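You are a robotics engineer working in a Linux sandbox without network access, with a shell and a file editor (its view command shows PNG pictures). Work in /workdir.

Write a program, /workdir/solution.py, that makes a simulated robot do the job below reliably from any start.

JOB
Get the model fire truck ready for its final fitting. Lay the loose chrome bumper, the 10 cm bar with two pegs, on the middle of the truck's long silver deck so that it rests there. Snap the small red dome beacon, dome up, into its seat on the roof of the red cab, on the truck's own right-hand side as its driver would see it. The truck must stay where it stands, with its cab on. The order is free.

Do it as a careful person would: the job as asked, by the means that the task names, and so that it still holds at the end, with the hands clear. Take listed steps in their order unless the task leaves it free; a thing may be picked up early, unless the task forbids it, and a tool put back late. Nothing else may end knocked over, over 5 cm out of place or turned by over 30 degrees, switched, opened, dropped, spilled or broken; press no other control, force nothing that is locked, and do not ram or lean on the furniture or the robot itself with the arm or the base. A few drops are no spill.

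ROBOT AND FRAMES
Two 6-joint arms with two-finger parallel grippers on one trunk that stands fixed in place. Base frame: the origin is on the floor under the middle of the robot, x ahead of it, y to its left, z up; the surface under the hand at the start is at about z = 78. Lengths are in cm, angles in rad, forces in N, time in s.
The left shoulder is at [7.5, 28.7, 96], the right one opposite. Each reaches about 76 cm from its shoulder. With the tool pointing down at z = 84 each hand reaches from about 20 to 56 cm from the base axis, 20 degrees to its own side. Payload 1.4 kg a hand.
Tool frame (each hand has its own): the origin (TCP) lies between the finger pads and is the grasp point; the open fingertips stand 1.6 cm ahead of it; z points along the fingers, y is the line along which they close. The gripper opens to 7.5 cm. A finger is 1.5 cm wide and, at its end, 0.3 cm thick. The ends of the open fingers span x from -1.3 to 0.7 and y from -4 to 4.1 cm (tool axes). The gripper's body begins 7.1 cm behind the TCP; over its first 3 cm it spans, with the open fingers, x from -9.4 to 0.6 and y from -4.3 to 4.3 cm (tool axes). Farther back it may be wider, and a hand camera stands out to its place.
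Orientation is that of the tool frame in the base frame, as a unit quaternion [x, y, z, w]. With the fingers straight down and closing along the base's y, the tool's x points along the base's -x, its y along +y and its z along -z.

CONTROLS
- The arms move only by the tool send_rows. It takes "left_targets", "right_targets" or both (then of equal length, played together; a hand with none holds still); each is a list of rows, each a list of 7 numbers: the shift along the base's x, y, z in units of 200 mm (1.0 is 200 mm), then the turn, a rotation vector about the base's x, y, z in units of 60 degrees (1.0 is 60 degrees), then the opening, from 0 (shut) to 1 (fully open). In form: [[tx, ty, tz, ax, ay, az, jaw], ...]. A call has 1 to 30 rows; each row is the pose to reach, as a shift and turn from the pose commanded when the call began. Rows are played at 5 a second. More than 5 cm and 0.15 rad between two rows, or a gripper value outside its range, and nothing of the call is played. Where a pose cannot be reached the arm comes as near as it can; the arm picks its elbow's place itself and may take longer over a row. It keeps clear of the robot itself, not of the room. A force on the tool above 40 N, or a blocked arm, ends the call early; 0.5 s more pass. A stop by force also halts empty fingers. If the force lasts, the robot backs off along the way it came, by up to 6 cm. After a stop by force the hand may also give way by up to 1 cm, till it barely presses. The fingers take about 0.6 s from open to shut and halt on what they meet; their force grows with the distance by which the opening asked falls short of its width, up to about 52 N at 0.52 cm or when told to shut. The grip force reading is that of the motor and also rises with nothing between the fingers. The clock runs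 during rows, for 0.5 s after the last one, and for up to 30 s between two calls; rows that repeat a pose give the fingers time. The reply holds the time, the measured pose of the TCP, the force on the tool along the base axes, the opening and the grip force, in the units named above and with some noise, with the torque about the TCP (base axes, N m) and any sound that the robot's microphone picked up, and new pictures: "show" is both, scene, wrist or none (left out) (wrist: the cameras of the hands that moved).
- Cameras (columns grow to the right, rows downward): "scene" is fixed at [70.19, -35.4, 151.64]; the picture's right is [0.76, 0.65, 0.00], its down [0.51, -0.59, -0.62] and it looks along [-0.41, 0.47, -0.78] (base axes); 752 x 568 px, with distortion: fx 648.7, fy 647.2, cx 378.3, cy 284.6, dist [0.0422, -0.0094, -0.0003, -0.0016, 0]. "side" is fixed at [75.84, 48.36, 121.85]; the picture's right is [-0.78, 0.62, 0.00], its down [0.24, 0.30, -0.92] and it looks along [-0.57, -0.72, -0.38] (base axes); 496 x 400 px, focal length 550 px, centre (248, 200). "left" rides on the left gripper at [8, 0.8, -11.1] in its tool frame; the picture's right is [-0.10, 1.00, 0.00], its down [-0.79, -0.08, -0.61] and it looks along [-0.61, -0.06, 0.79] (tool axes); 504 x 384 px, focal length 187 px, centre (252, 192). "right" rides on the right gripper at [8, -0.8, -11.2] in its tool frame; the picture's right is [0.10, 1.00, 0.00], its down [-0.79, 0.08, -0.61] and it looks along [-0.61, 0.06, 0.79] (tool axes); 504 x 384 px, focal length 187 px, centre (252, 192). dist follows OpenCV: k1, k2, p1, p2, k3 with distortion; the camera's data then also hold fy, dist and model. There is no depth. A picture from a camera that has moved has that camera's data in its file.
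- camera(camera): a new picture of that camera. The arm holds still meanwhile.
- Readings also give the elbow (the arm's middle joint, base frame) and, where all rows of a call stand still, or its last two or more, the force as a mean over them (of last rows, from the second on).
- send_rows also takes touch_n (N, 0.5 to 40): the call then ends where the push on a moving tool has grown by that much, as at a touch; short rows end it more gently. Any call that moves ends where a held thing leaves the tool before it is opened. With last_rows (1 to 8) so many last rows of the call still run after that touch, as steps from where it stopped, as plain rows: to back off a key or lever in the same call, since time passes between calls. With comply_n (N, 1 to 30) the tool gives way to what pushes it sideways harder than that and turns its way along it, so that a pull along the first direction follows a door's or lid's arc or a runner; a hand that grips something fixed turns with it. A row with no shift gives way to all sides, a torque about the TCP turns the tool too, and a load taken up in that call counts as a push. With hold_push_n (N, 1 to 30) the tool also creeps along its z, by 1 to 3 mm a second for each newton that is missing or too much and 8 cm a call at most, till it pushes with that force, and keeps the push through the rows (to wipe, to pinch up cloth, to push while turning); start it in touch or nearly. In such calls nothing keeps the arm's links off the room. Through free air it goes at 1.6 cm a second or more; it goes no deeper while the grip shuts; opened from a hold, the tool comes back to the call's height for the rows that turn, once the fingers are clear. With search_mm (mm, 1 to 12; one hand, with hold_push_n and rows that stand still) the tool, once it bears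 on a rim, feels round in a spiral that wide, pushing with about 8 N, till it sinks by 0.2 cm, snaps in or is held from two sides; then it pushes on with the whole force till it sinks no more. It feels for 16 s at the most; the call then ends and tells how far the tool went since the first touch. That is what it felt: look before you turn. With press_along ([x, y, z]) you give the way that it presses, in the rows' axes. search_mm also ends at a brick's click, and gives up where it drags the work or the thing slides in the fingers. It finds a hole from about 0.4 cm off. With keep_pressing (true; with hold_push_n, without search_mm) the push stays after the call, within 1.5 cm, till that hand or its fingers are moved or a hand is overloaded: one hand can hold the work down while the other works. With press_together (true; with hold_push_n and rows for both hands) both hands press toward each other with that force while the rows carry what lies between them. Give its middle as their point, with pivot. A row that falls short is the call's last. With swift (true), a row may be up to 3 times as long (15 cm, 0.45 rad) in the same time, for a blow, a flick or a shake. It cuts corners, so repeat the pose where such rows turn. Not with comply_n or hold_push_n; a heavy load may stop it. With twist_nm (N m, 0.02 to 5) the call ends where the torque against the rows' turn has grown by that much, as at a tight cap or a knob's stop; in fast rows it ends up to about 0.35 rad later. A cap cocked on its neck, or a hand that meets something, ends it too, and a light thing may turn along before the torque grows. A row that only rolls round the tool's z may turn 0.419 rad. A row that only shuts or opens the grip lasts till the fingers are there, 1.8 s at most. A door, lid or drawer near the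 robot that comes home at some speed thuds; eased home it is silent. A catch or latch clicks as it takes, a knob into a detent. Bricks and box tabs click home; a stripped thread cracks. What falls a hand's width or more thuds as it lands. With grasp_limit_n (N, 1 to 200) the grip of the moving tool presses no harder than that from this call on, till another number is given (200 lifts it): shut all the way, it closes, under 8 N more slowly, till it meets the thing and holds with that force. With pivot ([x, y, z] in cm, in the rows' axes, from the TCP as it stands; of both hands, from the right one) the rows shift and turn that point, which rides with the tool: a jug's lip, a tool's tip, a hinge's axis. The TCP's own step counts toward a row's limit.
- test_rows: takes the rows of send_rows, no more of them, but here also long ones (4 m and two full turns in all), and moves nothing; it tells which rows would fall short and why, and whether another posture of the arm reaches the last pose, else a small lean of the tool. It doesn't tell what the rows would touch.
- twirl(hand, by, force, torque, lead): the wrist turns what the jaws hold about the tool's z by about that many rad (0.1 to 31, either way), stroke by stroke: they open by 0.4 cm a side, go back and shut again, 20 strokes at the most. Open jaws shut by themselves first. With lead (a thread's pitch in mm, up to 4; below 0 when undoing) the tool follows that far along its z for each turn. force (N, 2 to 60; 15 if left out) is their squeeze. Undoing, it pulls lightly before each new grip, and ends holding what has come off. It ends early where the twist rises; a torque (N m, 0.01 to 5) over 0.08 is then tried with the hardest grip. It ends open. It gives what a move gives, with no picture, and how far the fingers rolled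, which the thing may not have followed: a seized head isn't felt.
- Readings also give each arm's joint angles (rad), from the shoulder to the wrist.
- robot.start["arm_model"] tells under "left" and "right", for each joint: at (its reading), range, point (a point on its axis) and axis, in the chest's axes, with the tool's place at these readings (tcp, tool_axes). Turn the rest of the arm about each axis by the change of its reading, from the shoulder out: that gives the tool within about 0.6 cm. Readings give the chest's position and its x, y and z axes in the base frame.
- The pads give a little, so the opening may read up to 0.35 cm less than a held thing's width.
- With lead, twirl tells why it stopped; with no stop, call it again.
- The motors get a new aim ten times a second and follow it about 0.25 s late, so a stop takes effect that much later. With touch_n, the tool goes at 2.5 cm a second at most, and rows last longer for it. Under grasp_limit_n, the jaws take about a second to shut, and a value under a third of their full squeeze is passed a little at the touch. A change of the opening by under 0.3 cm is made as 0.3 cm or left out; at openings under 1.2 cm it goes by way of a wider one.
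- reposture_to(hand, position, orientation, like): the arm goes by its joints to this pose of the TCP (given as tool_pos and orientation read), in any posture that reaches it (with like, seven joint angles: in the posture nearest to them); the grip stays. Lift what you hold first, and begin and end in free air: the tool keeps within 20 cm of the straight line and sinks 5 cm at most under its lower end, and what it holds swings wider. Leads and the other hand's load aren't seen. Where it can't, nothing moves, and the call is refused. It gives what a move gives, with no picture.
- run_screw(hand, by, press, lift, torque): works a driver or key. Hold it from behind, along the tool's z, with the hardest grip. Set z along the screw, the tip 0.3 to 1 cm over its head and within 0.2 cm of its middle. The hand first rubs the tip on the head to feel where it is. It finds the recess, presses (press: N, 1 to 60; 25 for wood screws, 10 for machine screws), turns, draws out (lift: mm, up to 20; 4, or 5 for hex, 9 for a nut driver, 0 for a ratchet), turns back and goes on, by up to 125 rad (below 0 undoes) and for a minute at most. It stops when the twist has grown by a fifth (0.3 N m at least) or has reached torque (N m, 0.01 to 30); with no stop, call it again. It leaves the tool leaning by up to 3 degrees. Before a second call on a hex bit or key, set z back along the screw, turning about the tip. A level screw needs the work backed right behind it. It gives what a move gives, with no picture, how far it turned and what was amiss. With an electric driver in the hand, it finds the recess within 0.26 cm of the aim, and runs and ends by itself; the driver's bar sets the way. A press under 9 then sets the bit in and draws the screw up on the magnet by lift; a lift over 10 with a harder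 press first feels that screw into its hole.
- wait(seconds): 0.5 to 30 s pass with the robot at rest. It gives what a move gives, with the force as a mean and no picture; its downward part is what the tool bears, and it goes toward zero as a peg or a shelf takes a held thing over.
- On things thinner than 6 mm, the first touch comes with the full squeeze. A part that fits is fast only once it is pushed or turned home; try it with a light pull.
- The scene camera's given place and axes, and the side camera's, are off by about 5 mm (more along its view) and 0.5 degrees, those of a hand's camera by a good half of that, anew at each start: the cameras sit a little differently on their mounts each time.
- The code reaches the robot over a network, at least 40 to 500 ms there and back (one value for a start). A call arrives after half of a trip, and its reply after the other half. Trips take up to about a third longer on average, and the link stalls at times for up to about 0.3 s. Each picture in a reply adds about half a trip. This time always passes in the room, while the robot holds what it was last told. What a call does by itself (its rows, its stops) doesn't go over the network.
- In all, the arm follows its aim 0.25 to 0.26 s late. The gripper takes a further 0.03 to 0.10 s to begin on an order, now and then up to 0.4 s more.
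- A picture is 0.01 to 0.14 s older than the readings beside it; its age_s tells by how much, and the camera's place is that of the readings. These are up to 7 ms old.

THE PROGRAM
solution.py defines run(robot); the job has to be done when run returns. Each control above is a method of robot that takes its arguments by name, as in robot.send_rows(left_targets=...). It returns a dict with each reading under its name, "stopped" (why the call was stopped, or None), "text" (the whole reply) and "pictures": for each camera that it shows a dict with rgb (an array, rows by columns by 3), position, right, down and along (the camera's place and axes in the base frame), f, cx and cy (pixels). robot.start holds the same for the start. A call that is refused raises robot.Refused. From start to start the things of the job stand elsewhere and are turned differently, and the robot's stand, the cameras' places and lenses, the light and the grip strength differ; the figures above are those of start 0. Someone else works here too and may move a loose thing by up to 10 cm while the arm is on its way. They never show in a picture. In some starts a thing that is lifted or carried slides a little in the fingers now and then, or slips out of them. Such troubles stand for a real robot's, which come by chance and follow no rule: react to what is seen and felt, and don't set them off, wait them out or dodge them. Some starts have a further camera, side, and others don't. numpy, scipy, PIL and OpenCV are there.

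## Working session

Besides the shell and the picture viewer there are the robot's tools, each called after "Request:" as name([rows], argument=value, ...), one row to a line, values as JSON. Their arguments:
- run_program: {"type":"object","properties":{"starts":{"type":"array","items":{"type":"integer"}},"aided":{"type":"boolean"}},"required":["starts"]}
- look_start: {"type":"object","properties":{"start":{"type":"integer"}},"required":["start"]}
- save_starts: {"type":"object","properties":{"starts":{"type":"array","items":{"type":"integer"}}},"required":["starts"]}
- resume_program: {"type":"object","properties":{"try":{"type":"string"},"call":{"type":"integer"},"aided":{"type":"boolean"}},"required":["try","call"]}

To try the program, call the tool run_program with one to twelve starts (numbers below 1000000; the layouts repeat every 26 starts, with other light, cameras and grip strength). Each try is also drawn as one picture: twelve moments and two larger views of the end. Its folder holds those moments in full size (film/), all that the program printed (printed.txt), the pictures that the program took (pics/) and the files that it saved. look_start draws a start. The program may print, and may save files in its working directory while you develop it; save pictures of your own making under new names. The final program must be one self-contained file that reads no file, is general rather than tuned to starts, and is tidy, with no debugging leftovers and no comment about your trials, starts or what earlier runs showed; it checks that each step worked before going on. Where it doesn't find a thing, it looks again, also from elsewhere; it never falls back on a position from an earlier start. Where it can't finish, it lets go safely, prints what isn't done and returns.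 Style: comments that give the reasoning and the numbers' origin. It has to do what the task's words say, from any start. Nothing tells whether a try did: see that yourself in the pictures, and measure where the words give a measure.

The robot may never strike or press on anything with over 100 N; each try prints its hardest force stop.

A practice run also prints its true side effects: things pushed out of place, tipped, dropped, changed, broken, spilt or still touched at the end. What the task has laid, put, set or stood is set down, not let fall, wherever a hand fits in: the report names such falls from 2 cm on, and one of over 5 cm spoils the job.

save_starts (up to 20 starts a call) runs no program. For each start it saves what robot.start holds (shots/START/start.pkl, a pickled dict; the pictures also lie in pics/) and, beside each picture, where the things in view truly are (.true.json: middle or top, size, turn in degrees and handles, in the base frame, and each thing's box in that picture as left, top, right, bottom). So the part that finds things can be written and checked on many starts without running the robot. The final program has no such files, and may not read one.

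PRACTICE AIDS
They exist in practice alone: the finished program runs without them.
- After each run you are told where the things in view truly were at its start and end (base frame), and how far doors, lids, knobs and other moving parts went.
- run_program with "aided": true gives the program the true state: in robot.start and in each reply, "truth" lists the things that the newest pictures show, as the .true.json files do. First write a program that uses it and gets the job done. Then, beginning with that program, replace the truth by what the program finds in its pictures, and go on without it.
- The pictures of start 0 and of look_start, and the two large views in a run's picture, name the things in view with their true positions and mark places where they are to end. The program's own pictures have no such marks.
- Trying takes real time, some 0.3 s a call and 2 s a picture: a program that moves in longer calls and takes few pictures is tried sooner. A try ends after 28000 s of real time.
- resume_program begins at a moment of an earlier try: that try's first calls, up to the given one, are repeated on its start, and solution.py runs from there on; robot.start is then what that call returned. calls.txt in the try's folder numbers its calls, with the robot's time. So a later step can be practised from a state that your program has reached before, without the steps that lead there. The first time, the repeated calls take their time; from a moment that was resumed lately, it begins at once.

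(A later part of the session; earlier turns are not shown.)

```bash
cd /workdir/dev; tail -c +28900 src/e_job.py
```

```text
  return None
        top = BAR_HEIGHT * UP
        return view.on_level(view.project(found[0] + top), level + BAR_HEIGHT) - top, found[1]

    def seek_bumper(self):
        """The bumper's place and yaw, and whether it has fallen over."""
        for view in self.views():
            if found := self.sight_bumper(view, [DECK_AREA, TABLE_AREA]):
                return *found, False
        # If it has slipped from the fingers, it may hide its strip. Bare chrome looks like anything,
        # but it shows as a change on the way to the deck: by 0.2 to 0.4, against 0.1 for shadows.
        findings = [(0, None, None)]
        for camera, (before, place, yaw) in self.before.items():
            image = changes(self.link.view(camera), before, place, yaw)
            findings += [find_bar(before, image, *area) for area in ((place, 16), (DECK_MIDDLE, 10))]
        score, place, yaw = best_of(findings)
        note("sight fallen bumper", findings)
        if score < 0.15:
            raise Trouble("the bumper is not to be seen")
        return place, yaw, True

    @staticmethod
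    def is_laid(place, yaw):
        """Whether the bumper lies in the deck's middle, clear of the step and of the edge."""
        reach = BAR_HALF * abs(np.sin(yaw)) + BAR_WIDTH / 2
        return length(place - DECK_MIDDLE) < 2.8 and STEP_X - 0.3 < place[0] - reach and place[0] + reach < DECK_HALF

    @staticmethod
    def plan_deck(hand, grip, pitch):
        """The cost of laying the bumper along the deck with that grip, and the hand's attitude for it."""
        def way_round(yaw):
            R = attitude(yaw + grip.yaw, pitch)
            at = BUMPER_GOAL + turn(UP * np.radians(yaw)) @ (grip.at - BUMPER_MIDDLE) + TOUCHING * UP
            twist = 1 - np.cos(np.radians(yaw + grip.yaw - hand.bearing(at)))
            return standing_cost(hand, at, R, TIP_MIDDLE, 1.5, 0.8) + twist, R

        return min(map(way_round, (0, 180)), key=lambda way: way[0])

    def plan_bumper(self, hand, grips, place, yaw):
        """The most upright way to take the bumper that also reaches the deck: (cost, grip, skew, pitch,
        roll) or None. Skewed fingers turn it as they close; rolled ones lift a pad off it, which costs most."""
        def rate(grip, skew, pitch, roll):
            R = attitude(np.degrees(yaw) + grip.yaw + skew, pitch, roll)
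            at = place + turn(UP * yaw) @ grip.at + TOUCHING * UP * over_deck(place)
            return standing_cost(hand, at, R, TIP_MIDDLE, grip.straddle, 0.8)

        # What has failed with the bumper at this place is likely to fail again.
        failed = [grip_yaw for by, grip_yaw, at in self.tried if by is hand and length(at - place) < 1]
        choices = []
        for grip, pitch in itertools.product(grips, range(-20, 41, 4)):
            cost = grip.cost + 20 * failed.count(grip.yaw) + abs(pitch) + self.plan_deck(hand, grip, pitch)[0]
            rolls = range(-12, 13, 4) if grip.yaw % 180 else [0]  # the pegs are too low for any
            choices += [(cost + 1.5 * abs(skew) + 2.5 * abs(roll), grip, skew, pitch, roll)
                        for skew in range(-grip.skew, grip.skew + 1, 10) for roll in rolls]
        return cheapest(choices, rate)

    def confirm_bumper(self, hand, place, yaw):
        """Where the hand's newest picture shows the bumper, or None. It must be within the hand's own error."""
        found = self.sight_bumper(hand.placed(), [(place, MOVED_BY)], 0.5)
        if found and (length(found[0] - place) > 2.5 or abs(np.sin(found[1] - yaw)) > 0.15):
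            raise Trouble("the bumper has been moved")
        return found

    def hover_over_bumper(self, hand, goal, opening, place, yaw, fallen):
        """Take the hand above the joints of goal, see that the bumper is still at place, and correct the
        hand's pose by it. Gleams or the truck may hide the strip from one point of view.
        Gives whether the pegs are on the side that they seemed to be on from afar."""
        ahead = hand.pose(goal)[1][:, 0] * [-1, -1, 0]
        stands = [hand.moved(goal, (BAR_HOVER + up) * UP + by * ahead) for up in (0, 4) for by in (0, 4, 8)]
        strip = place + np.array([(x, y, BAR_HEIGHT) for x in (-1, 1) for y in (-3, 3)]) @ turn(UP * yaw).T
        free = [q for q in stands if not hand.own.carried(*hand.pose(q)[::-1]).behind_truck(strip, 0).any()]
        if fallen or not free:  # with no strip in view, the truck has to serve as the landmark
            hand.travel(stands[0], opening)
            hand.look()
            hand.sight_truck(afresh=False)
            return True
        for q in free[:3]:
            hand.travel(q, opening)
            hand.look()
            if found := self.confirm_bumper(hand, place, yaw):
                p, R = hand.pose()
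                hand.correct(p + place - found[0], turn(UP * np.arctan(np.tan(yaw - found[1]))) @ R)
                return np.cos(yaw - found[1]) > 0
        raise Trouble("the bumper is not where it was")

    def straddle_bumper(self, hand, grip, R, place, yaw):
        """Come down with the fingers on both sides of the grip's point. Gives the aim and the place
        where the bumper was last seen."""
        def goal(R, height):
            return over(place + turn(UP * yaw) @ grip.at, R, TIP_MIDDLE, height, grip.straddle)

        def error(height):
            nonlocal place
            # Low down, the camera grazes the strip or the fingers hide it; the last place then holds.
            if found := measure_bumper(hand.look(), place, yaw, [0.15, 0.15, 0.15]):
                place = np.r_[found[0][:2], place[2]]
            elif height > 0:
                self.confirm_bumper(hand, place, yaw)
            note("  track bumper", found)
            p, now = hand.pose()
            return goal(now, height) - p

        aim = hand.leant(hand.joints(), UP * turn_between(hand.pose()[1], R)[2], np.zeros(3))
        aim = hand.moved(aim, goal(R, 1.9) - hand.pose()[0])  # about a centimetre over the bar
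        aim, _ = home_in(hand, aim, lambda: error(1.9), within(0.2, 0.4), 8)
        # The fingers stay lightly on the surface, which keeps them at the low bar's height.
        aim = hand.moved(feel(hand, aim, place[2]), -0.3 * UP)
        aim, _ = home_in(hand, aim, lambda: error(0) * [1, 1, 0], within(0.3), 6)
        return aim, place

    def take_bumper(self, place, yaw, fallen):
        """Gives the hand that holds it."""
        grips, middle = (FALLEN_GRIPS, np.zeros(3)) if fallen else (GRIPS, BUMPER_MIDDLE)
        if not fallen:
            self.before = {camera: (self.fixed_view(camera), place, yaw) for camera in self.fixed}
        plans = [(plan[0] + 5 * (hand is self.front), hand)  # the other one is nearer to the deck
                 for hand in self.hands if (plan := self.plan_bumper(hand, grips, place, yaw))]
        if not plans:
            raise Trouble("the bumper is out of reach")
        hand = min(plans, key=lambda plan: plan[0])[1]
        place, yaw = self.sight_bumper(self.lookout(hand, place), [(place, MOVED_BY)]) or (place, yaw)
        for yaw in (yaw, yaw + np.pi):
            plan = self.plan_bumper(hand, grips, place, yaw)
            note("plan", hand.side, plan)
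            if plan is None:
                raise Trouble("the bumper is out of reach")
            _, grip, skew, pitch, roll = plan
            self.tried.append((hand, grip.yaw, place))
            R, at_deck = attitude(np.degrees(yaw) + grip.yaw + skew, pitch, roll), self.plan_deck(hand, grip, pitch)[1]
            goal = hand.reach(over(place + turn(UP * yaw) @ grip.at, R, TIP_MIDDLE, 0, grip.straddle), R)
            if self.hover_over_bumper(hand, goal, grip.straddle, place, yaw, fallen):
                break
        else:
            raise Trouble("the bumper's pegs can't be made out")
        aim, place = self.straddle_bumper(hand, grip, R, place, yaw)
        # Closing lines it up with the pads and centres it between them.
        p, R = hand.pose()
        bar, axes = R.T @ (place - p) * [1, 0, 1], attitude(grip.yaw, pitch).T
        hand.set_opening(0, 3)
        note("closed bumper", hand.read("gripper_width"), bar)
        if hand.holds():
            balls = [(*(bar + axes @ (x, y, 1)), 1) for x, y in ((0, -4), (0, 0), (0, 4), (1.8, -1), (1.8, 1))]
            hand.load = Load(bar + axes @ middle, balls, at_deck, aim)
            hand.rise(1)
            hand.draw_out()
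            hand.look()  #dev
            note("lifted bumper", hand.read("gripper_width"))
        if not hand.holds():
            raise Trouble("the bumper is not in the fingers")
        return hand

    def lay_bumper(self):
        hand = next((hand for hand in self.hands if hand.holds()), None)
        if hand is None:
            place, yaw, fallen = self.seek_bumper()
            if self.is_laid(place, yaw):
                return
            hand = self.take_bumper(place, yaw, fallen)
        R = hand.load.axes
        goal = BUMPER_GOAL + 1.2 * UP - R @ hand.load.middle  # higher than the hand can err
        aim = hand.reach(goal, R)
        hand.travel(hand.moved(aim, 1.5 * UP))
        hand.look()
        hand.sight_truck(afresh=False)
        note("over deck", hand.read("gripper_width"), hand)
        aim, _ = home_in(hand, aim, lambda: goal - hand.pose()[0], lambda error: length(error) < 0.3, 4)
        # The fingertips stood on the table with it, so they meet the deck together.
        hand.press(feel(hand, aim, DECK_Z), 0)
        hand.rise(0.25)  # fingers that open while they bear on the deck would roll the truck
        note("down bumper", hand.read("gripper_width"))
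        let_go(hand)
        self.withdraw()
        place, yaw, _ = self.seek_bumper()
        note("final", place, yaw, _)
        if not self.is_laid(place, yaw):
            raise Trouble("the bumper doesn't lie in the deck's middle")


def run(robot):
    job = Job(robot)
    try:
        job.survey()
    except Trouble as trouble:
        print("Not done: the beacon and the bumper, as", trouble)
        return
    # The beacon comes first, since seating it needs a hand on the deck.
    for step, undone in ((job.seat_beacon, "the beacon is not in its seat"),
                         (job.lay_bumper, "the bumper is not in the deck's middle")):
        if not job.persist(step, 6):
            print("Not done:", undone)
            job.persist(job.put_back, 2)
    job.persist(job.withdraw, 2)
```

```bash
cd /workdir; for d in runs/110_start*; do echo $d; grep -E "squeeze|closed|lifted" $d/notes.txt | cut -c1-200; grep -c "tap" $d/notes.txt; done
```

```text
runs/110_start189
#77 squeeze 0.61 37.9 
#78 squeeze 0.61 37.1 
#79 closed <l dp[0.43 0.57 0.07] dR[-0.  -0.4  3.8] be[12.  -2.6 78.6] t0 y-90> 0.61 [-0.   -0.02  0.  ] 
#81 lifted <l dp[0.43 0.57 0.07] dR[-0.  -0.4  3.8] be[12.1 -2.6 81.2] t1 y-90> 0.61 [ 0.57 -0.01  1.53] 
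#119 closed bumper 2.58 [-1.07  0.    3.17] bu[ 12.2 -14.1  79.5] t3 y-99
#121 lifted bumper 2.58 bu[ 12.  -14.3  80.1] t3 y-99
2
runs/110_start205
#45 squeeze 0.63 53.2 
#46 squeeze 0.59 54.0 
#47 closed <l dp[ 0.07 -0.67  0.2 ] dR[-0.4  2.   2.5] be[12.1 -2.7 78.8] t2 y-85> 0.59 [ 0.09 -0.02  0.21] 
#49 lifted <l dp[ 0.07 -0.67  0.2 ] dR[-0.4  2.   2.5] be[12.1 -2.7 81.7] t3 y-85> 0.59 [ 0.55 -0.02  1.44] 
#86 closed bumper 1.41 [0.14 0.   1.9 ] bu[ 12.1 -34.5  79.4] t3 y20
#88 lifted bumper 1.41 bu[ 12.3 -34.5  80.5] t4 y20
1
runs/110_start220
#101 squeeze 0.65 21.4 
#102 squeeze 0.65 20.7 
#103 closed <l dp[-1.    0.47  0.14] dR[-1.8 -1.5 -2.9] be[12.  -2.6 78.6] t2 y-90> 0.65 [ 0.01 -0.01  0.  ] 
#105 lifted <l dp[-1.    0.47  0.14] dR[-1.8 -1.5 -2.9] be[12.  -2.6 81.3] t2 y-90> 0.65 [0.51 0.03 1.52] 
#165 closed bumper 2.59 [ 2.1  -0.    1.51] bu[  9.5 -32.7  79.2] t1 y10
#167 lifted bumper 2.59 bu[  9.3 -32.7  80.4] t1 y10
5
runs/110_start221
#41 squeeze 0.64 26.0 
#42 squeeze 0.64 26.2 
#43 closed <l dp[-1.59 -0.41  0.24] dR[-2.3  1.1  0.4] be[12.  -2.6 78.6] t2 y-90> 0.64 [0. 0. 0.] 
#45 lifted <l dp[-1.59 -0.41  0.24] dR[-2.3  1.1  0.4] be[12.1 -2.7 81.5] t2 y-90> 0.64 [ 0.43 -0.02  1.53] 
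#97 closed bumper 1.41 [0.07 0.   1.85] bu[ 10.  -15.7  79.2] t1 y161
#99 lifted bumper 1.41 bu[ 10.  -15.7  79.8] t1 y161
4
runs/110_start222
#63 squeeze 0.63 28.2 
#64 squeeze 0.63 28.4 
#65 closed <l dp[ 0.03  0.7  -0.16] dR[ 0.4 -0.4  1.5] be[12.  -2.6 78.6] t3 y-90> 0.63 [0. 0. 0.] 
#67 lifted <l dp[ 0.03  0.7  -0.16] dR[ 0.4 -0.4  1.5] be[12.  -2.6 81.1] t3 y-90> 0.63 [ 0.5  -0.02  1.47] 
#119 closed bumper 1.39 [0.01 0.   1.81] bu[ 11.1 -36.5  79.2] t1 y-155
#121 lifted bumper 1.39 bu[ 10.9 -36.5  80. ] t0 y-155
3
runs/110_start223
#60 squeeze 0.6 56.0 
#61 squeeze 0.6 56.4 
#62 closed <l dp[-2.58 -0.68  0.17] dR[-4.9  1.4 -0.2] be[12.  -2.6 78.6] t1 y-90> 0.6 [-0.    0.01  0.01] 
#64 lifted <l dp[-2.58 -0.68  0.17] dR[-4.9  1.4 -0.2] be[12.2 -2.7 81.5] t1 y-90> 0.6 [ 0.56 -0.03  1.47] 
#109 closed bumper 2.59 [-1.78 -0.    1.96] bu[ 12.6 -17.8  79.4] t5 y148
#111 lifted bumper 2.59 bu[ 12.5 -17.8  80.1] t5 y148
3
runs/110_start224
#57 squeeze 0.66 9.3 
#58 squeeze 0.6 57.8 
#59 closed <l dp[-0.97 -0.03  0.05] dR[-1.8  1.4  1.6] be[12.  -2.6 78.6] t2 y-91> 0.6 [0.01 0.01 0.  ] 
#61 lifted <l dp[-0.97 -0.03  0.05] dR[-1.8  1.4  1.6] be[11.9 -2.6 81.2] t2 y-91> 0.58 [ 0.54 -0.03  1.51] 
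#98 closed bumper 1.4 [ 0.15 -0.    1.86] bu[ 11.7 -30.4  79.4] t1 y-149
#100 lifted bumper 1.4 bu[ 11.6 -30.5  80.1] t1 y-149
2
runs/110_start226
#42 squeeze 0.63 43.0 
#43 squeeze 0.63 43.8 
#44 closed <l dp[ 0.82  0.35 -0.16] dR[-0.1 -0.2  0.6] be[11.9 -2.6 78.6] t5 y-91> 0.63 [0. 0. 0.] 
#46 lifted <l dp[ 0.82  0.35 -0.16] dR[-0.1 -0.2  0.6] be[11.9 -2.7 81.2] t5 y-90> 0.63 [ 0.42 -0.02  1.56] 
#576 closed bumper 1.4 [0.25 0.   1.73] bu[ 12.6 -30.   79.4] t2 y151
#578 lifted bumper 1.4 bu[ 12.3 -30.1  80.1] t2 y151
82
runs/110_start228
#93 squeeze 0.62 36.0 
#94 squeeze 0.62 37.2 
#95 closed <l dp[-1.19  0.88  0.08] dR[-1.  -1.5  7. ] be[12.  -2.6 78.6] t0 y-90> 0.62 [0. 0. 0.] 
#97 lifted <l dp[-1.19  0.88  0.08] dR[-1.  -1.5  7. ] be[12.2 -2.7 81.4] t1 y-90> 0.62 [ 0.49 -0.01  1.53] 
#177 closed bumper 1.4 [0.22 0.   2.01] bu[ 11.8 -33.8  79.4] t2 y123
#179 lifted bumper 1.4 bu[ 11.7 -33.9  80.1] t2 y123
3
runs/110_start229
#285 squeeze 0.6 59.0 
#286 squeeze 0.6 58.5 
#287 closed <l dp[ 0.7  -0.1   0.02] dR[ 0.7 -0.   4.8] be[12.  -2.6 78.6] t1 y-92> 0.6 [-0.01 -0.    0.02] 
#289 lifted <l dp[ 0.7  -0.1   0.02] dR[ 0.7 -0.   4.8] be[12.  -2.6 81.4] t1 y-92> 0.6 [0.49 0.01 1.49] 
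#386 closed bumper 2.57 [ 2.17 -0.    1.37] bu[ 10.3 -34.5  79.2] t1 y19
#388 lifted bumper 2.57 bu[ 10.3 -34.6  79.9] t2 y19
2
runs/110_start231
#64 squeeze 0.62 33.3 
#65 squeeze 0.62 33.1 
#66 closed <l dp[-0.72 -0.96  0.05] dR[-1.5  2.8  1.9] be[12.  -2.6 78.6] t0 y-90> 0.62 [ 0.02  0.03 -0.01] 
#68 lifted <l dp[-0.72 -0.96  0.05] dR[-1.5  2.8  1.9] be[12.1 -2.7 81.7] t1 y-90> 0.62 [ 0.65 -0.05  1.44] 
#99 closed bumper 1.4 [0.21 0.   1.9 ] bu[ 12.6 -34.3  79.3] t3 y20
#101 lifted bumper 1.4 bu[ 12.4 -34.3  80. ] t3 y20
1
runs/110_start241
#75 squeeze 0.59 41.9 
#76 squeeze 0.59 42.1 
#77 closed <l dp[-0.17  0.73  0.01] dR[-0.8 -0.4  3.6] be[12.  -3.  78.6] t0 y-90> 0.59 [0.02 0.01 0.01] 
#79 lifted <l dp[-0.17  0.73  0.01] dR[-0.8 -0.4  3.6] be[12.  -2.9 81.3] t1 y-90> 0.59 [0.57 0.02 1.48] 
#112 closed bumper 2.59 [-1.03  0.    3.35] bu[ 12.5 -14.7  79.5] t6 y-96
#114 lifted bumper 2.59 bu[ 12.6 -14.7  80.5] t6 y-97
1
```

```bash
cd /workdir/dev; cp -r src src_110; python3 fin.py; cd ..; python3 -m py_compile solution.py && echo ok; awk 'length>120' solution.py | wc -l; grep -nE "note\(|_truth|#dev|truth|open\(|pickle|import " solution.py; grep -niE "trial|start [0-9]|run [0-9]|earlier|debug" solution.py; wc -l solution.py; cp solution.py dev/final_110.py; cat dev/src/b_vis.py dev/src/c_find.py
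```

```text
ok
0
11:import collections
12:import copy
13:import itertools
14:import re
16:import cv2
17:import numpy as np
18:from scipy.spatial.transform import Rotation
225:    """The view with its camera where the table's grain shows it to be, going by an earlier view
429:    """How much each pixel differs from an earlier view by the same fixed camera. Where the bumper
1569 solution.py
# ---------------------------------------------------------------- pictures

class View:
    """A picture, freed of distortion, with its camera's place and axes in some frame."""

    def __init__(self, picture):
        self.focal = np.array([picture["f"], picture.get("fy", picture["f"])])
        self.centre = np.array([picture["cx"], picture["cy"]]) - 0.5  # in pixel indices
        rgb = picture["rgb"]
        if "dist" in picture:
            lens = np.diag([*self.focal, 1.0])
            lens[:2, 2] = self.centre
            rgb = cv2.undistort(rgb, lens, np.array(picture["dist"], float))
        self.place = np.array(picture["position"], float)
        self.axes = square(np.transpose([picture["right"], picture["down"], picture["along"]]))
        self.red, self.green, self.blue = cv2.split(cv2.GaussianBlur(rgb.astype(np.float32), (0, 0), 0.6))
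        # Independent of the brightness: about 0.1 on wood and 0.6 on red paint.
        self.redness = (self.red - self.green) / (self.red + self.green + self.blue + 30)
        self.clear = np.ones(rgb.shape[:2], np.float32)  # 0 where the own gripper is in the way

    def carried(self, axes, shift):
        """The same picture with the camera turned about the origin, then shifted."""
        other = copy.copy(self)
        other.place, other.axes = axes @ self.place + shift, axes @ self.axes
        return other

    def inside(self, axes, origin):
        """The same picture in the frame that has these axes and this origin."""
        return self.carried(axes.T, -axes.T @ origin)

    def project(self, points):
        seen = (points - self.place) @ self.axes
        return seen[..., :2] / np.maximum(seen[..., 2:], 0.01) * self.focal + self.centre

    def ray(self, pixel):
        return self.axes @ np.r_[(pixel - self.centre) / self.focal, 1.0]

    def on_level(self, pixel, z):
        ray = self.ray(pixel)
        return self.place + ray * (z - self.place[2]) / ray[2]

    def read(self, image, pixels, quality=cv2.INTER_LINEAR):
        """The image's values at a two-dimensional array of pixels; 0 outside the picture."""
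        return cv2.remap(image, np.clip(pixels, -9, 9999).astype(np.float32), None, quality)

    def sees(self, pixels):
        return self.read(self.clear, pixels) > 0.99

    def behind_truck(self, points, margin):
        """Which points the truck, grown by the margin, hides or contains."""
        hidden = np.zeros(points.shape[:-1], bool)
        for low, high in TRUCK_BOXES:
            ends = [(side - self.place) / (points - self.place + 1e-9) for side in (low - margin, high + margin)]
            enter, leave = np.minimum(*ends).max(-1), np.maximum(*ends).min(-1)
            hidden |= (enter < leave) & (enter < 1) & (leave > 0)
        return hidden


def level_grid(centre, half, step, yaw=0.0):
    """Points on a level square; the first index runs along its x, the second along its y."""
    ticks = np.arange(-round(half / step), round(half / step) + 1) * step
    x, y = np.meshgrid(ticks, ticks, indexing="ij")
    return np.stack([x, y, np.zeros_like(x)], -1) @ turn(UP * yaw).T + centre


def box_mean(image, step, x, y):
    """For each cell of a level grid, the mean over the box that spans x and y (cm) from it."""
    reach = int(np.ceil(np.abs([*x, *y]).max() / step))
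    cells = np.arange(-reach, reach + 1) * step
    across, along = (np.clip(np.minimum(cells - low, high - cells) / step + 0.5, 0, 1) for low, high in (x, y))
    return cv2.sepFilter2D(image, -1, along / along.sum(), across / across.sum(), borderType=cv2.BORDER_CONSTANT)


def outline(view, corners, spacing):
    """Points along a chain of corners, and the normals of their picture. They point outward
    where the chain runs clockwise in the picture."""
    run = np.r_[0, np.cumsum(length(np.diff(corners, axis=0)))]
    stations = np.arange(spacing / 2, run[-1], spacing)
    points, ahead = (np.column_stack([np.interp(s, run, c) for c in corners.T]) for s in (stations, stations + 0.01))
    step = view.project(ahead) - view.project(points)
    return points, np.column_stack([step[:, 1], -step[:, 0]]) / (length(step)[:, None] + 1e-9)


def find_edges(view, image, points, normals, reach):
    """Where, within reach (px) along each normal, the image falls most steeply.
    Gives the pixels, which of them could be seen and which of them are real edges."""
    pixels = view.project(points)
    offsets = np.arange(-reach - 1, reach + 1.1, 0.5)
    lines = pixels[:, None] + offsets[None, :, None] * normals[:, None]
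    values = view.read(image, lines, cv2.INTER_CUBIC)
    fall, offsets = values[:, :-2] - values[:, 2:], offsets[1:-1]
    best = 1 + np.argmax((fall * np.exp(-0.5 * (offsets / reach) ** 2))[:, 1:-1], axis=1)
    before, peak, after = (fall[np.arange(len(best)), best + k] for k in (-1, 0, 1))
    between = np.clip(0.5 * (before - after) / np.minimum(before - 2 * peak + after, -1e-3), -1, 1)
    seen = view.sees(lines).all(axis=1)
    # 8 grey levels a pixel stand well above the cameras' grain.
    return pixels + (offsets[best] + 0.5 * between)[:, None] * normals, seen, seen & (peak > 8)


def nudged(view, pivot, by):
    """The view with its camera shifted by by[:3] and turned about the pivot by by[3:]."""
    axes = turn(by[3:])
    return view.carried(axes, pivot - axes @ pivot + by[:3])


def settle(misses, by, stray):
    """Improve six numbers, each expected within about 1 of 0, so that misses(by) (px) get small.
    Misses beyond stray count little."""
    slopes = np.column_stack([(misses(by + 0.01 * unit) - misses(by)) / 0.01 for unit in np.eye(6)])
    for _ in range(3):
        miss = misses(by)
        weighted = slopes.T / (1 + (miss / stray) ** 2)
        by = by - np.linalg.solve(weighted @ slopes + np.eye(6), weighted @ miss + by)
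    return by


def fit_edges(view, outlines, pivot, slack, reaches, guess=np.zeros(6)):
    """Move the camera till the model's outlines lie on the picture's edges.

    outlines(view) lists (image, points, normals), each image being high inside. slack is how far
    the camera may be off: three shifts (cm) and three turns about the pivot (rad); guess is in
    units of it. Gives the moved view and, for each outline, how many of its points could be seen
    and how many of them fit within a pixel."""
    by = guess
    for reach in reaches:
        now = nudged(view, pivot, by * slack)
        parts = [(points, normals, *find_edges(now, image, points, normals, reach))
                 for image, points, normals in outlines(now)]
        points, normals, edges, _, real = map(np.concatenate, zip(*parts))

        def misses(by):
            return ((nudged(view, pivot, by * slack).project(points[real]) - edges[real]) * normals[real]).sum(axis=1)

        by = settle(misses, by, 0.3 * reach)
    now = nudged(view, pivot, by * slack)
    return now, [(seen.sum(), (real & (np.abs(((now.project(points) - edges) * normals).sum(axis=1)) < 1)).sum())
                 for points, normals, edges, seen, real in parts]


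def align_with_table(view, before):
    """The view with its camera where the table's grain shows it to be, going by an earlier view
    from close by; or None. This is good to about 0.2 mm."""
    def grain(view):
        light = np.log(view.red + view.green + 20)
        return np.clip(128 + 600 * (light - cv2.GaussianBlur(light, (0, 0), 4)), 0, 255).astype(np.uint8)

    grains = grain(before), grain(view)
    free = cv2.erode((before.clear * view.clear).astype(np.uint8), np.ones((21, 21)), borderValue=0)
    marks = cv2.goodFeaturesToTrack(grains[0], 0, 0.002, 8, mask=free, blockSize=9)  # the clearest first
    if marks is None:
        return None
    marks = marks[:, 0]
    points = np.array([before.on_level(mark, TABLE) for mark in marks])
    near = (length(points - before.place) < 22) & ((points - before.place) @ before.axes[:, 2] > 0)
    chosen = np.flatnonzero(near & ~before.behind_truck(points, 1.5))[:150]
    if len(chosen) < 30:
        return None
    points, slack = points[chosen], np.array([0.3, 0.3, 0.3, 0.02, 0.02, 0.02])
    found = cv2.calcOpticalFlowPyrLK(*grains, marks[chosen], view.project(points).astype(np.float32),
                                     winSize=(15, 15), maxLevel=1, flags=cv2.OPTFLOW_USE_INITIAL_FLOW)[0]

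    def misses(by):
        return (nudged(view, view.place, by * slack).project(points) - found).ravel()

    by = np.zeros(6)
    for stray in (2, 0.7, 0.3, 0.2):
        by = settle(misses, by, stray)
    return nudged(view, view.place, by * slack) if (length(misses(by).reshape(-1, 2)) < 0.4).sum() >= 30 else None


# ---------------------------------------------------------------- the truck

def roof_points():
    """First the arch at the cab's open back, from left to right, then the rings' round fronts."""
    arch = sorted((side * half, ROOF_REAR, z) for z, half, _, _ in ROOF_RINGS for side in (-1, 1))
    fronts = [(half * np.cos(angle), start + (front - start) * np.sin(angle), z)
              for z, half, start, front in ROOF_RINGS for angle in np.linspace(0, np.pi, 25)]
    return np.array(arch + fronts)


ROOF = roof_points()


def truck_outlines(view):
    """The red roof's silhouette and the silver deck's rim, which stands out in the blue channel."""
    hull = cv2.convexHull(view.project(ROOF).astype(np.float32), returnPoints=False)[:, 0]
    chain = []
    for here, there in zip(hull, np.roll(hull, -1)):  # across the back, follow the arch
        chain += range(here, there, np.sign(there - here)) if max(here, there) < 2 * len(ROOF_RINGS) else [here]
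    roof = outline(view, ROOF[chain + chain[:1]], 0.25)

    def edge(side, start, end):
        """Of the plate's upper and lower edge, the outer one as the camera sees it."""
        z = DECK_Z - DECK_PLATE * (side * view.place[0] > DECK_HALF)
        return [side * DECK_HALF, start, z], [side * DECK_HALF, end, z]

    rim = outline(view, np.array([*edge(1, DECK_FRONT, DECK_REAR), *edge(-1, DECK_REAR, LEDGE_REAR)]), 0.6)
    ledge = outline(view, np.array([[LEDGE_X, LEDGE_REAR, LEDGE_Z], [LEDGE_X, DECK_FRONT, LEDGE_Z]]), 0.6)
    return [(view.red - view.green, *roof), (view.blue, *map(np.vstack, zip(rim, ledge)))]


def find_truck(view):
    """Search a view in the base frame for a silver oblong with a red roof ahead of it.
    Gives the score (1 for a perfect match), the frame's origin and its yaw."""
    step, centre = 0.5, np.array([45.0, 0, 0])  # the middle of the arms' working range
    red = np.clip((view.redness - 0.25) / 0.2, 0, 1)
    # Silver is colourless and among the brightest things in the blue channel.
    silver = np.clip(1.5 * view.blue / np.percentile(view.blue, 90) - 0.5, 0, 1)
    silver *= np.clip((view.blue / (view.red + 1) - 0.55) / 0.15, 0, 1)

    def best_at(yaw):
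        grid = level_grid(centre, 60, step, yaw)
        roof = view.read(red, view.project(grid + UP * ROOF_RINGS[1][0]))
        deck = view.read(silver, view.project(grid + UP * DECK_Z))
        along = (DECK_REAR, DECK_FRONT)
        beside = np.maximum(*(box_mean(deck, step, x, along) for x in ((-7, -5.3), (5.3, 7))))
        behind = box_mean(deck, step, (-4.5, 4.5), (DECK_REAR - 3, DECK_REAR - 1))
        body = box_mean(deck, step, (-4.5, 4.5), along) - 0.7 * beside - 0.1 * behind
        cab = box_mean(roof, step, (-3.5, 3.5), (-4.2, 3.4)) - 0.3 * box_mean(roof, step, (-3.5, 3.5), (-7, -4.8))
        score = np.sqrt(np.maximum(body, 0) * np.maximum(cab, 0))
        cell = np.unravel_index(score.argmax(), score.shape)
        return score[cell], grid[cell], yaw

    _, _, rough = best_of(map(best_at, np.radians(np.arange(-180, 180, 6))))
    return best_of(map(best_at, rough + np.radians(np.arange(-4, 4.1, 1))))


def align_with_truck(view, pivot, slack, least=50):
    """The view with its camera's true pose in the truck's frame, or None unless at least that many
    points of the truck's outline fit. pivot and slack are as for fit_edges.

    A narrowing random search first finds a pose where the outlines part what is red or silver
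    from what is not; that brings the edges within reach of the fine fit."""
    (_, *roof), (_, *deck) = truck_outlines(view)
    # The cowl and the pillars are red too, but thin: opening the image leaves the roof alone.
    broad = cv2.morphologyEx(view.redness, cv2.MORPH_OPEN, cv2.getStructuringElement(cv2.MORPH_ELLIPSE, (9, 9)))
    parts = ((broad / 0.3, *roof), (np.log(view.blue + 20) / 0.5, *deck))
    chance, best = np.random.default_rng(0), np.zeros((30, 6))
    for spread, gap in ((1.0, 6), (0.5, 5), (0.25, 4), (0.12, 3), (0.06, 2.5)):
        tries = np.vstack([best, np.repeat(best, 40, axis=0) + spread * chance.standard_normal((1200, 6))])
        shifts, turns = (tries * slack)[:, None, :3], turn((tries * slack)[:, 3:])
        score = -0.5 * (tries ** 2).sum(axis=1)
        for image, points, normals in parts:
            image = cv2.GaussianBlur(image, (0, 0), gap / 2)
            pixels = view.project((points[::2] - pivot - shifts) @ turns + pivot)
            inner, outer = pixels - gap * normals[::2], pixels + gap * normals[::2]
            contrast = np.clip(view.read(image, inner) - view.read(image, outer), -1, 1)
            score += (contrast * view.sees(inner) * view.sees(outer)).sum(axis=1)
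        best = tries[np.argsort(-score)[:30]]
    fitted, counts = fit_edges(view, truck_outlines, pivot, slack, (3, 3, 2, 2, 2, 2), best[0])
    (roof_seen, roof_fits), (deck_seen, deck_fits) = counts
    # A true pose explains nearly all of the roof's outline, a false one about a third by chance.
    enough = roof_fits + deck_fits >= max(0.5 * (roof_seen + deck_seen), least)
    return fitted if enough and roof_fits >= 0.55 * roof_seen else None


def finger_outlines(view, width):
    """Both fingers' outlines in the tool's frame; they are darker than what lies behind."""
    finger = FINGER + [0, width / 2, 0]
    dark = -np.maximum(np.maximum(view.red, view.green), view.blue)
    return [(dark, *outline(view, chain, 0.2)) for chain in (finger, finger[::-1] * [1, -1, 1])]


def mask_gripper(view, width):
    """Mark the fingers and the body behind them in a view that is in the tool's frame."""
    view.clear = view.clear.copy()
    finger = np.vstack([FINGER, [[0.7, 3.2, -5.5], [-6.5, 0, -5.5]]]) + [0, width / 2, 0]
    body = np.array(list(itertools.product((-9.4, 0.6), (-5.5, 5.5), (-6.5, -10.0))))
    for part in (finger, finger * [1, -1, 1], body):
        hull = cv2.convexHull(view.project(part).round().astype(np.int32))
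        cv2.fillConvexPoly(view.clear, hull, 0)
    view.clear = cv2.erode(view.clear, np.ones((3, 3)))


# ---------------------------------------------------------------- the loose parts

def over_deck(points):
    return (np.abs(points[..., 0]) < DECK_HALF) & (points[..., 1] > DECK_REAR) & (points[..., 1] < DECK_FRONT)


def find_bumper(view, centre, radius, level):
    """Search a level surface round centre for the cream strip: an even, bright oblong that is
    darker all round and has chrome at both ends. Gives the score, the place and the yaw."""
    step = 0.2
    # Chrome gleams white; the strip has only about 0.6 as much blue as red.
    light = np.log(view.red + view.green + 40) - 4 * np.clip(view.blue / (view.red + 10) - 0.8, 0, 0.2)
    x, y = STRIP_HALF
    middle = np.r_[centre[:2], level + BAR_HEIGHT]

    def best_at(yaw, middle, radius):
        grid = level_grid(middle, radius + 5, step, yaw)
        pixels = view.project(grid)
        image = view.read(light, pixels)
        body = (0.1 - x, x - 0.1), (0.1 - y, y - 0.1)
        strip = box_mean(image, step, *body)
        uneven = np.sqrt(np.maximum(box_mean(image ** 2, step, *body) - strip ** 2, 0))
        rises = np.array([strip - box_mean(image, step, *box) for box in (
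            ((x + 0.1, x + 0.5), (-y, y)), ((-x - 0.5, -x - 0.1), (-y, y)),
            ((-x, x), (y + 0.1, y + 1.5)), ((-x, x), (-y - 1.5, -y - 0.1)))]).clip(max=0.8)
        score = 0.5 * rises.mean(axis=0) + rises.min(axis=0) - uneven
        whole = box_mean(view.sees(pixels).astype(np.float32), step, (-1, 1), (-y - 1, y + 1)) > 0.97
        score[~whole | (length(grid - middle) > radius)] = -1
        cells = score > 0
        possible = ~view.behind_truck(grid[cells], 0.3)
        if level > TABLE + 3:  # on the deck, both ends of the strip must be borne
            possible = np.all([over_deck(grid[cells] + end * turn(UP * yaw)[:, 1]) for end in (-y, y)], axis=0)
            possible &= ~view.behind_truck(grid[cells], 0)
        score[cells] = np.where(possible, score[cells], -1)
        cell = np.unravel_index(score.argmax(), score.shape)
        return score[cell], grid[cell], yaw

    _, middle, yaw = best_of(best_at(yaw, middle, radius) for yaw in np.radians(np.arange(0, 180, 9)))
    score, middle, yaw = best_of(best_at(yaw + by, middle, 1) for by in np.radians(np.arange(-6, 7, 2)))
    return score, middle - UP * BAR_HEIGHT, yaw


def measure_bumper(view, place, yaw, slack):
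    """From close by: the strip's edges give the bumper's place, which may be off by slack (cm, along
    x, y and z), and the pegs tell its two long sides apart. Gives place and yaw, or None."""
    own = view.inside(turn(UP * yaw), place)
    middle = own.project(np.array([[(0, y, BAR_HEIGHT) for y in np.linspace(-2, 2, 15)]]))
    light = view.red + view.green
    # The chrome round the strip is darker or, where it gleams, bluer.
    tint = np.median(view.read(view.blue / (view.red + 1), middle))
    cream = light - 4 * np.maximum(view.blue - (tint + 0.03) * view.red, 0)
    corners = np.column_stack([STRIP_HALF * [[1, 1], [1, -1], [-1, -1], [-1, 1], [1, 1]], np.full(5, BAR_HEIGHT)])
    fitted, [(seen, fits)] = fit_edges(own, lambda v: [(cream, *outline(v, corners, 0.1))],
                                       np.zeros(3), np.r_[slack, 0.02, 0.02, 0.05], (5, 4, 3, 2, 2))
    if fits < 0.7 * max(seen, 90):
        return None
    axes = view.axes @ fitted.axes.T
    place, yaw = view.place - axes @ fitted.place, np.arctan2(axes[1, 0], axes[0, 0])

    def pegs(side):
        """How much two thin lines on that side differ from what lies beside them."""
        lines = np.array([(side * x, y, PEG_Z) for x in np.linspace(1.3, PEG_END - 0.2, 12) for y in (-PEG_Y, PEG_Y)])
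        pixels = fitted.project(np.array([lines + [0, aside, 0] for aside in (-0.4, 0, 0.4)]))
        left, peg, right = view.read(light, pixels)
        return (np.minimum(np.abs(peg - left), np.abs(peg - right)) * view.sees(pixels).all(axis=0)).mean()

    return place, yaw + (np.pi if pegs(-1) > pegs(1) else 0)


def changes(view, before, place, yaw):
    """How much each pixel differs from an earlier view by the same fixed camera. Where the bumper
    lay then, at that place and yaw, a pixel is compared with its surroundings instead."""
    now, then = (cv2.merge([v.red, v.green, v.blue]) for v in (view, before))
    box = np.array(list(itertools.product((-3, 3), (-5.5, 5.5), (0, 2.5)))) @ turn(UP * yaw).T + place
    covered = cv2.fillConvexPoly(np.zeros_like(now), cv2.convexHull(before.project(box).astype(np.int32)), (1, 1, 1))
    then = np.where(covered, cv2.medianBlur(now.astype(np.uint8), 41), then)
    red, green, blue = cv2.split(np.log((now + 20) / (then + 20)))
    return np.hypot(green, 2 * (blue - red)).clip(max=0.5)  # shadows change no colour, so that counts double


def find_bar(view, image, centre, radius):
    """Search the surface round centre for a streak of the bumper's size where the image is high.
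    Gives the score, the place and the yaw."""
    step, lift = 0.2, UP * BAR_WIDTH / 2

    def best_at(yaw, middle, radius):
        grid = level_grid(middle, radius + 5, step, yaw)
        flat = view.read(image, view.project(grid))
        quarters = np.array([box_mean(flat, step, (-0.6, 0.6), (y, y + 2.3)) for y in (-4.6, -2.3, 0, 2.3)])
        beside = np.mean([box_mean(flat, step, x, (-3, 3)) for x in ((-2.6, -1.6), (1.6, 2.6))], axis=0)
        score = (quarters.mean(axis=0) + quarters.min(axis=0)) / 2 - beside
        cells = (score > 0) & (length(grid - middle) < radius) & (over_deck(grid) == over_deck(centre))
        cells[cells] = ~view.behind_truck(grid[cells], 0)
        cell = np.unravel_index((score * cells).argmax(), score.shape)
        return score[cell] * cells[cell], grid[cell], yaw

    _, middle, yaw = best_of(best_at(yaw, centre + lift, radius) for yaw in np.radians(np.arange(0, 180, 6)))
    score, middle, yaw = best_of(best_at(yaw + by, middle, 1) for by in np.radians(np.arange(-4, 5)))
    return score, middle - lift, yaw


def find_beacon(view, centre, radius):
    """Search the table round centre for a red spot of the dome's size that stands alone.
    Gives how much redder it is than all that lies round it, and the dome's place."""
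    step = 0.1
    grid = level_grid(np.r_[centre[:2], TABLE + DOME_Z], radius + 1.5, step)
    pixels = view.project(grid)
    spot = cv2.GaussianBlur(view.read(view.redness, pixels), (0, 0), DOME_WIDTH / 4.2 / step)
    ring = cv2.circle(np.zeros((27, 27), np.uint8), (13, 13), 13, 1)  # 1.3 cm round the middle
    score = spot - cv2.dilate(spot, ring)
    score[~view.sees(pixels) | (length((grid - centre)[..., :2]) > radius)] = 0
    peaks = (score > 0.06) & (score == cv2.dilate(score, np.ones((15, 15))))
    peaks[peaks] = ~view.behind_truck(grid[peaks], 0.6)
    return best_of([(0, None), *zip(score[peaks], grid[peaks])])


def measure_dome(view, place, reach):
    """The middle pixel of the red spot within reach (cm) of place, or None if it is no dome."""
    zoom, scale = 4, view.focal[0] / ((place - view.place) @ view.axes[:, 2])  # px per cm there
    half = int((reach + DOME_WIDTH) * scale * zoom)
    pixels = view.project(place) + np.moveaxis(np.mgrid[-half:half + 1, -half:half + 1][::-1], 0, -1) / zoom
    redness = view.read(view.redness, pixels, cv2.INTER_CUBIC)
    ground, paint = np.percentile(redness, (40, 99))
    red = redness > max((ground + paint) / 2, ground + 0.08)
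    spots = []
    for contour in cv2.findContours(red.astype(np.uint8), cv2.RETR_EXTERNAL, cv2.CHAIN_APPROX_NONE)[0]:
        moments = cv2.moments(cv2.convexHull(contour))  # the hull fills in the highlights
        width = 2 * np.sqrt(moments["m00"] / np.pi) / (scale * zoom)
        if 0.6 * DOME_WIDTH < width < 1.6 * DOME_WIDTH:
            spots.append(np.array([moments["m10"], moments["m01"]]) / moments["m00"] - half)
    nearest = min(spots, key=length, default=None)
    return None if nearest is None else view.project(place) + nearest / zoom
```

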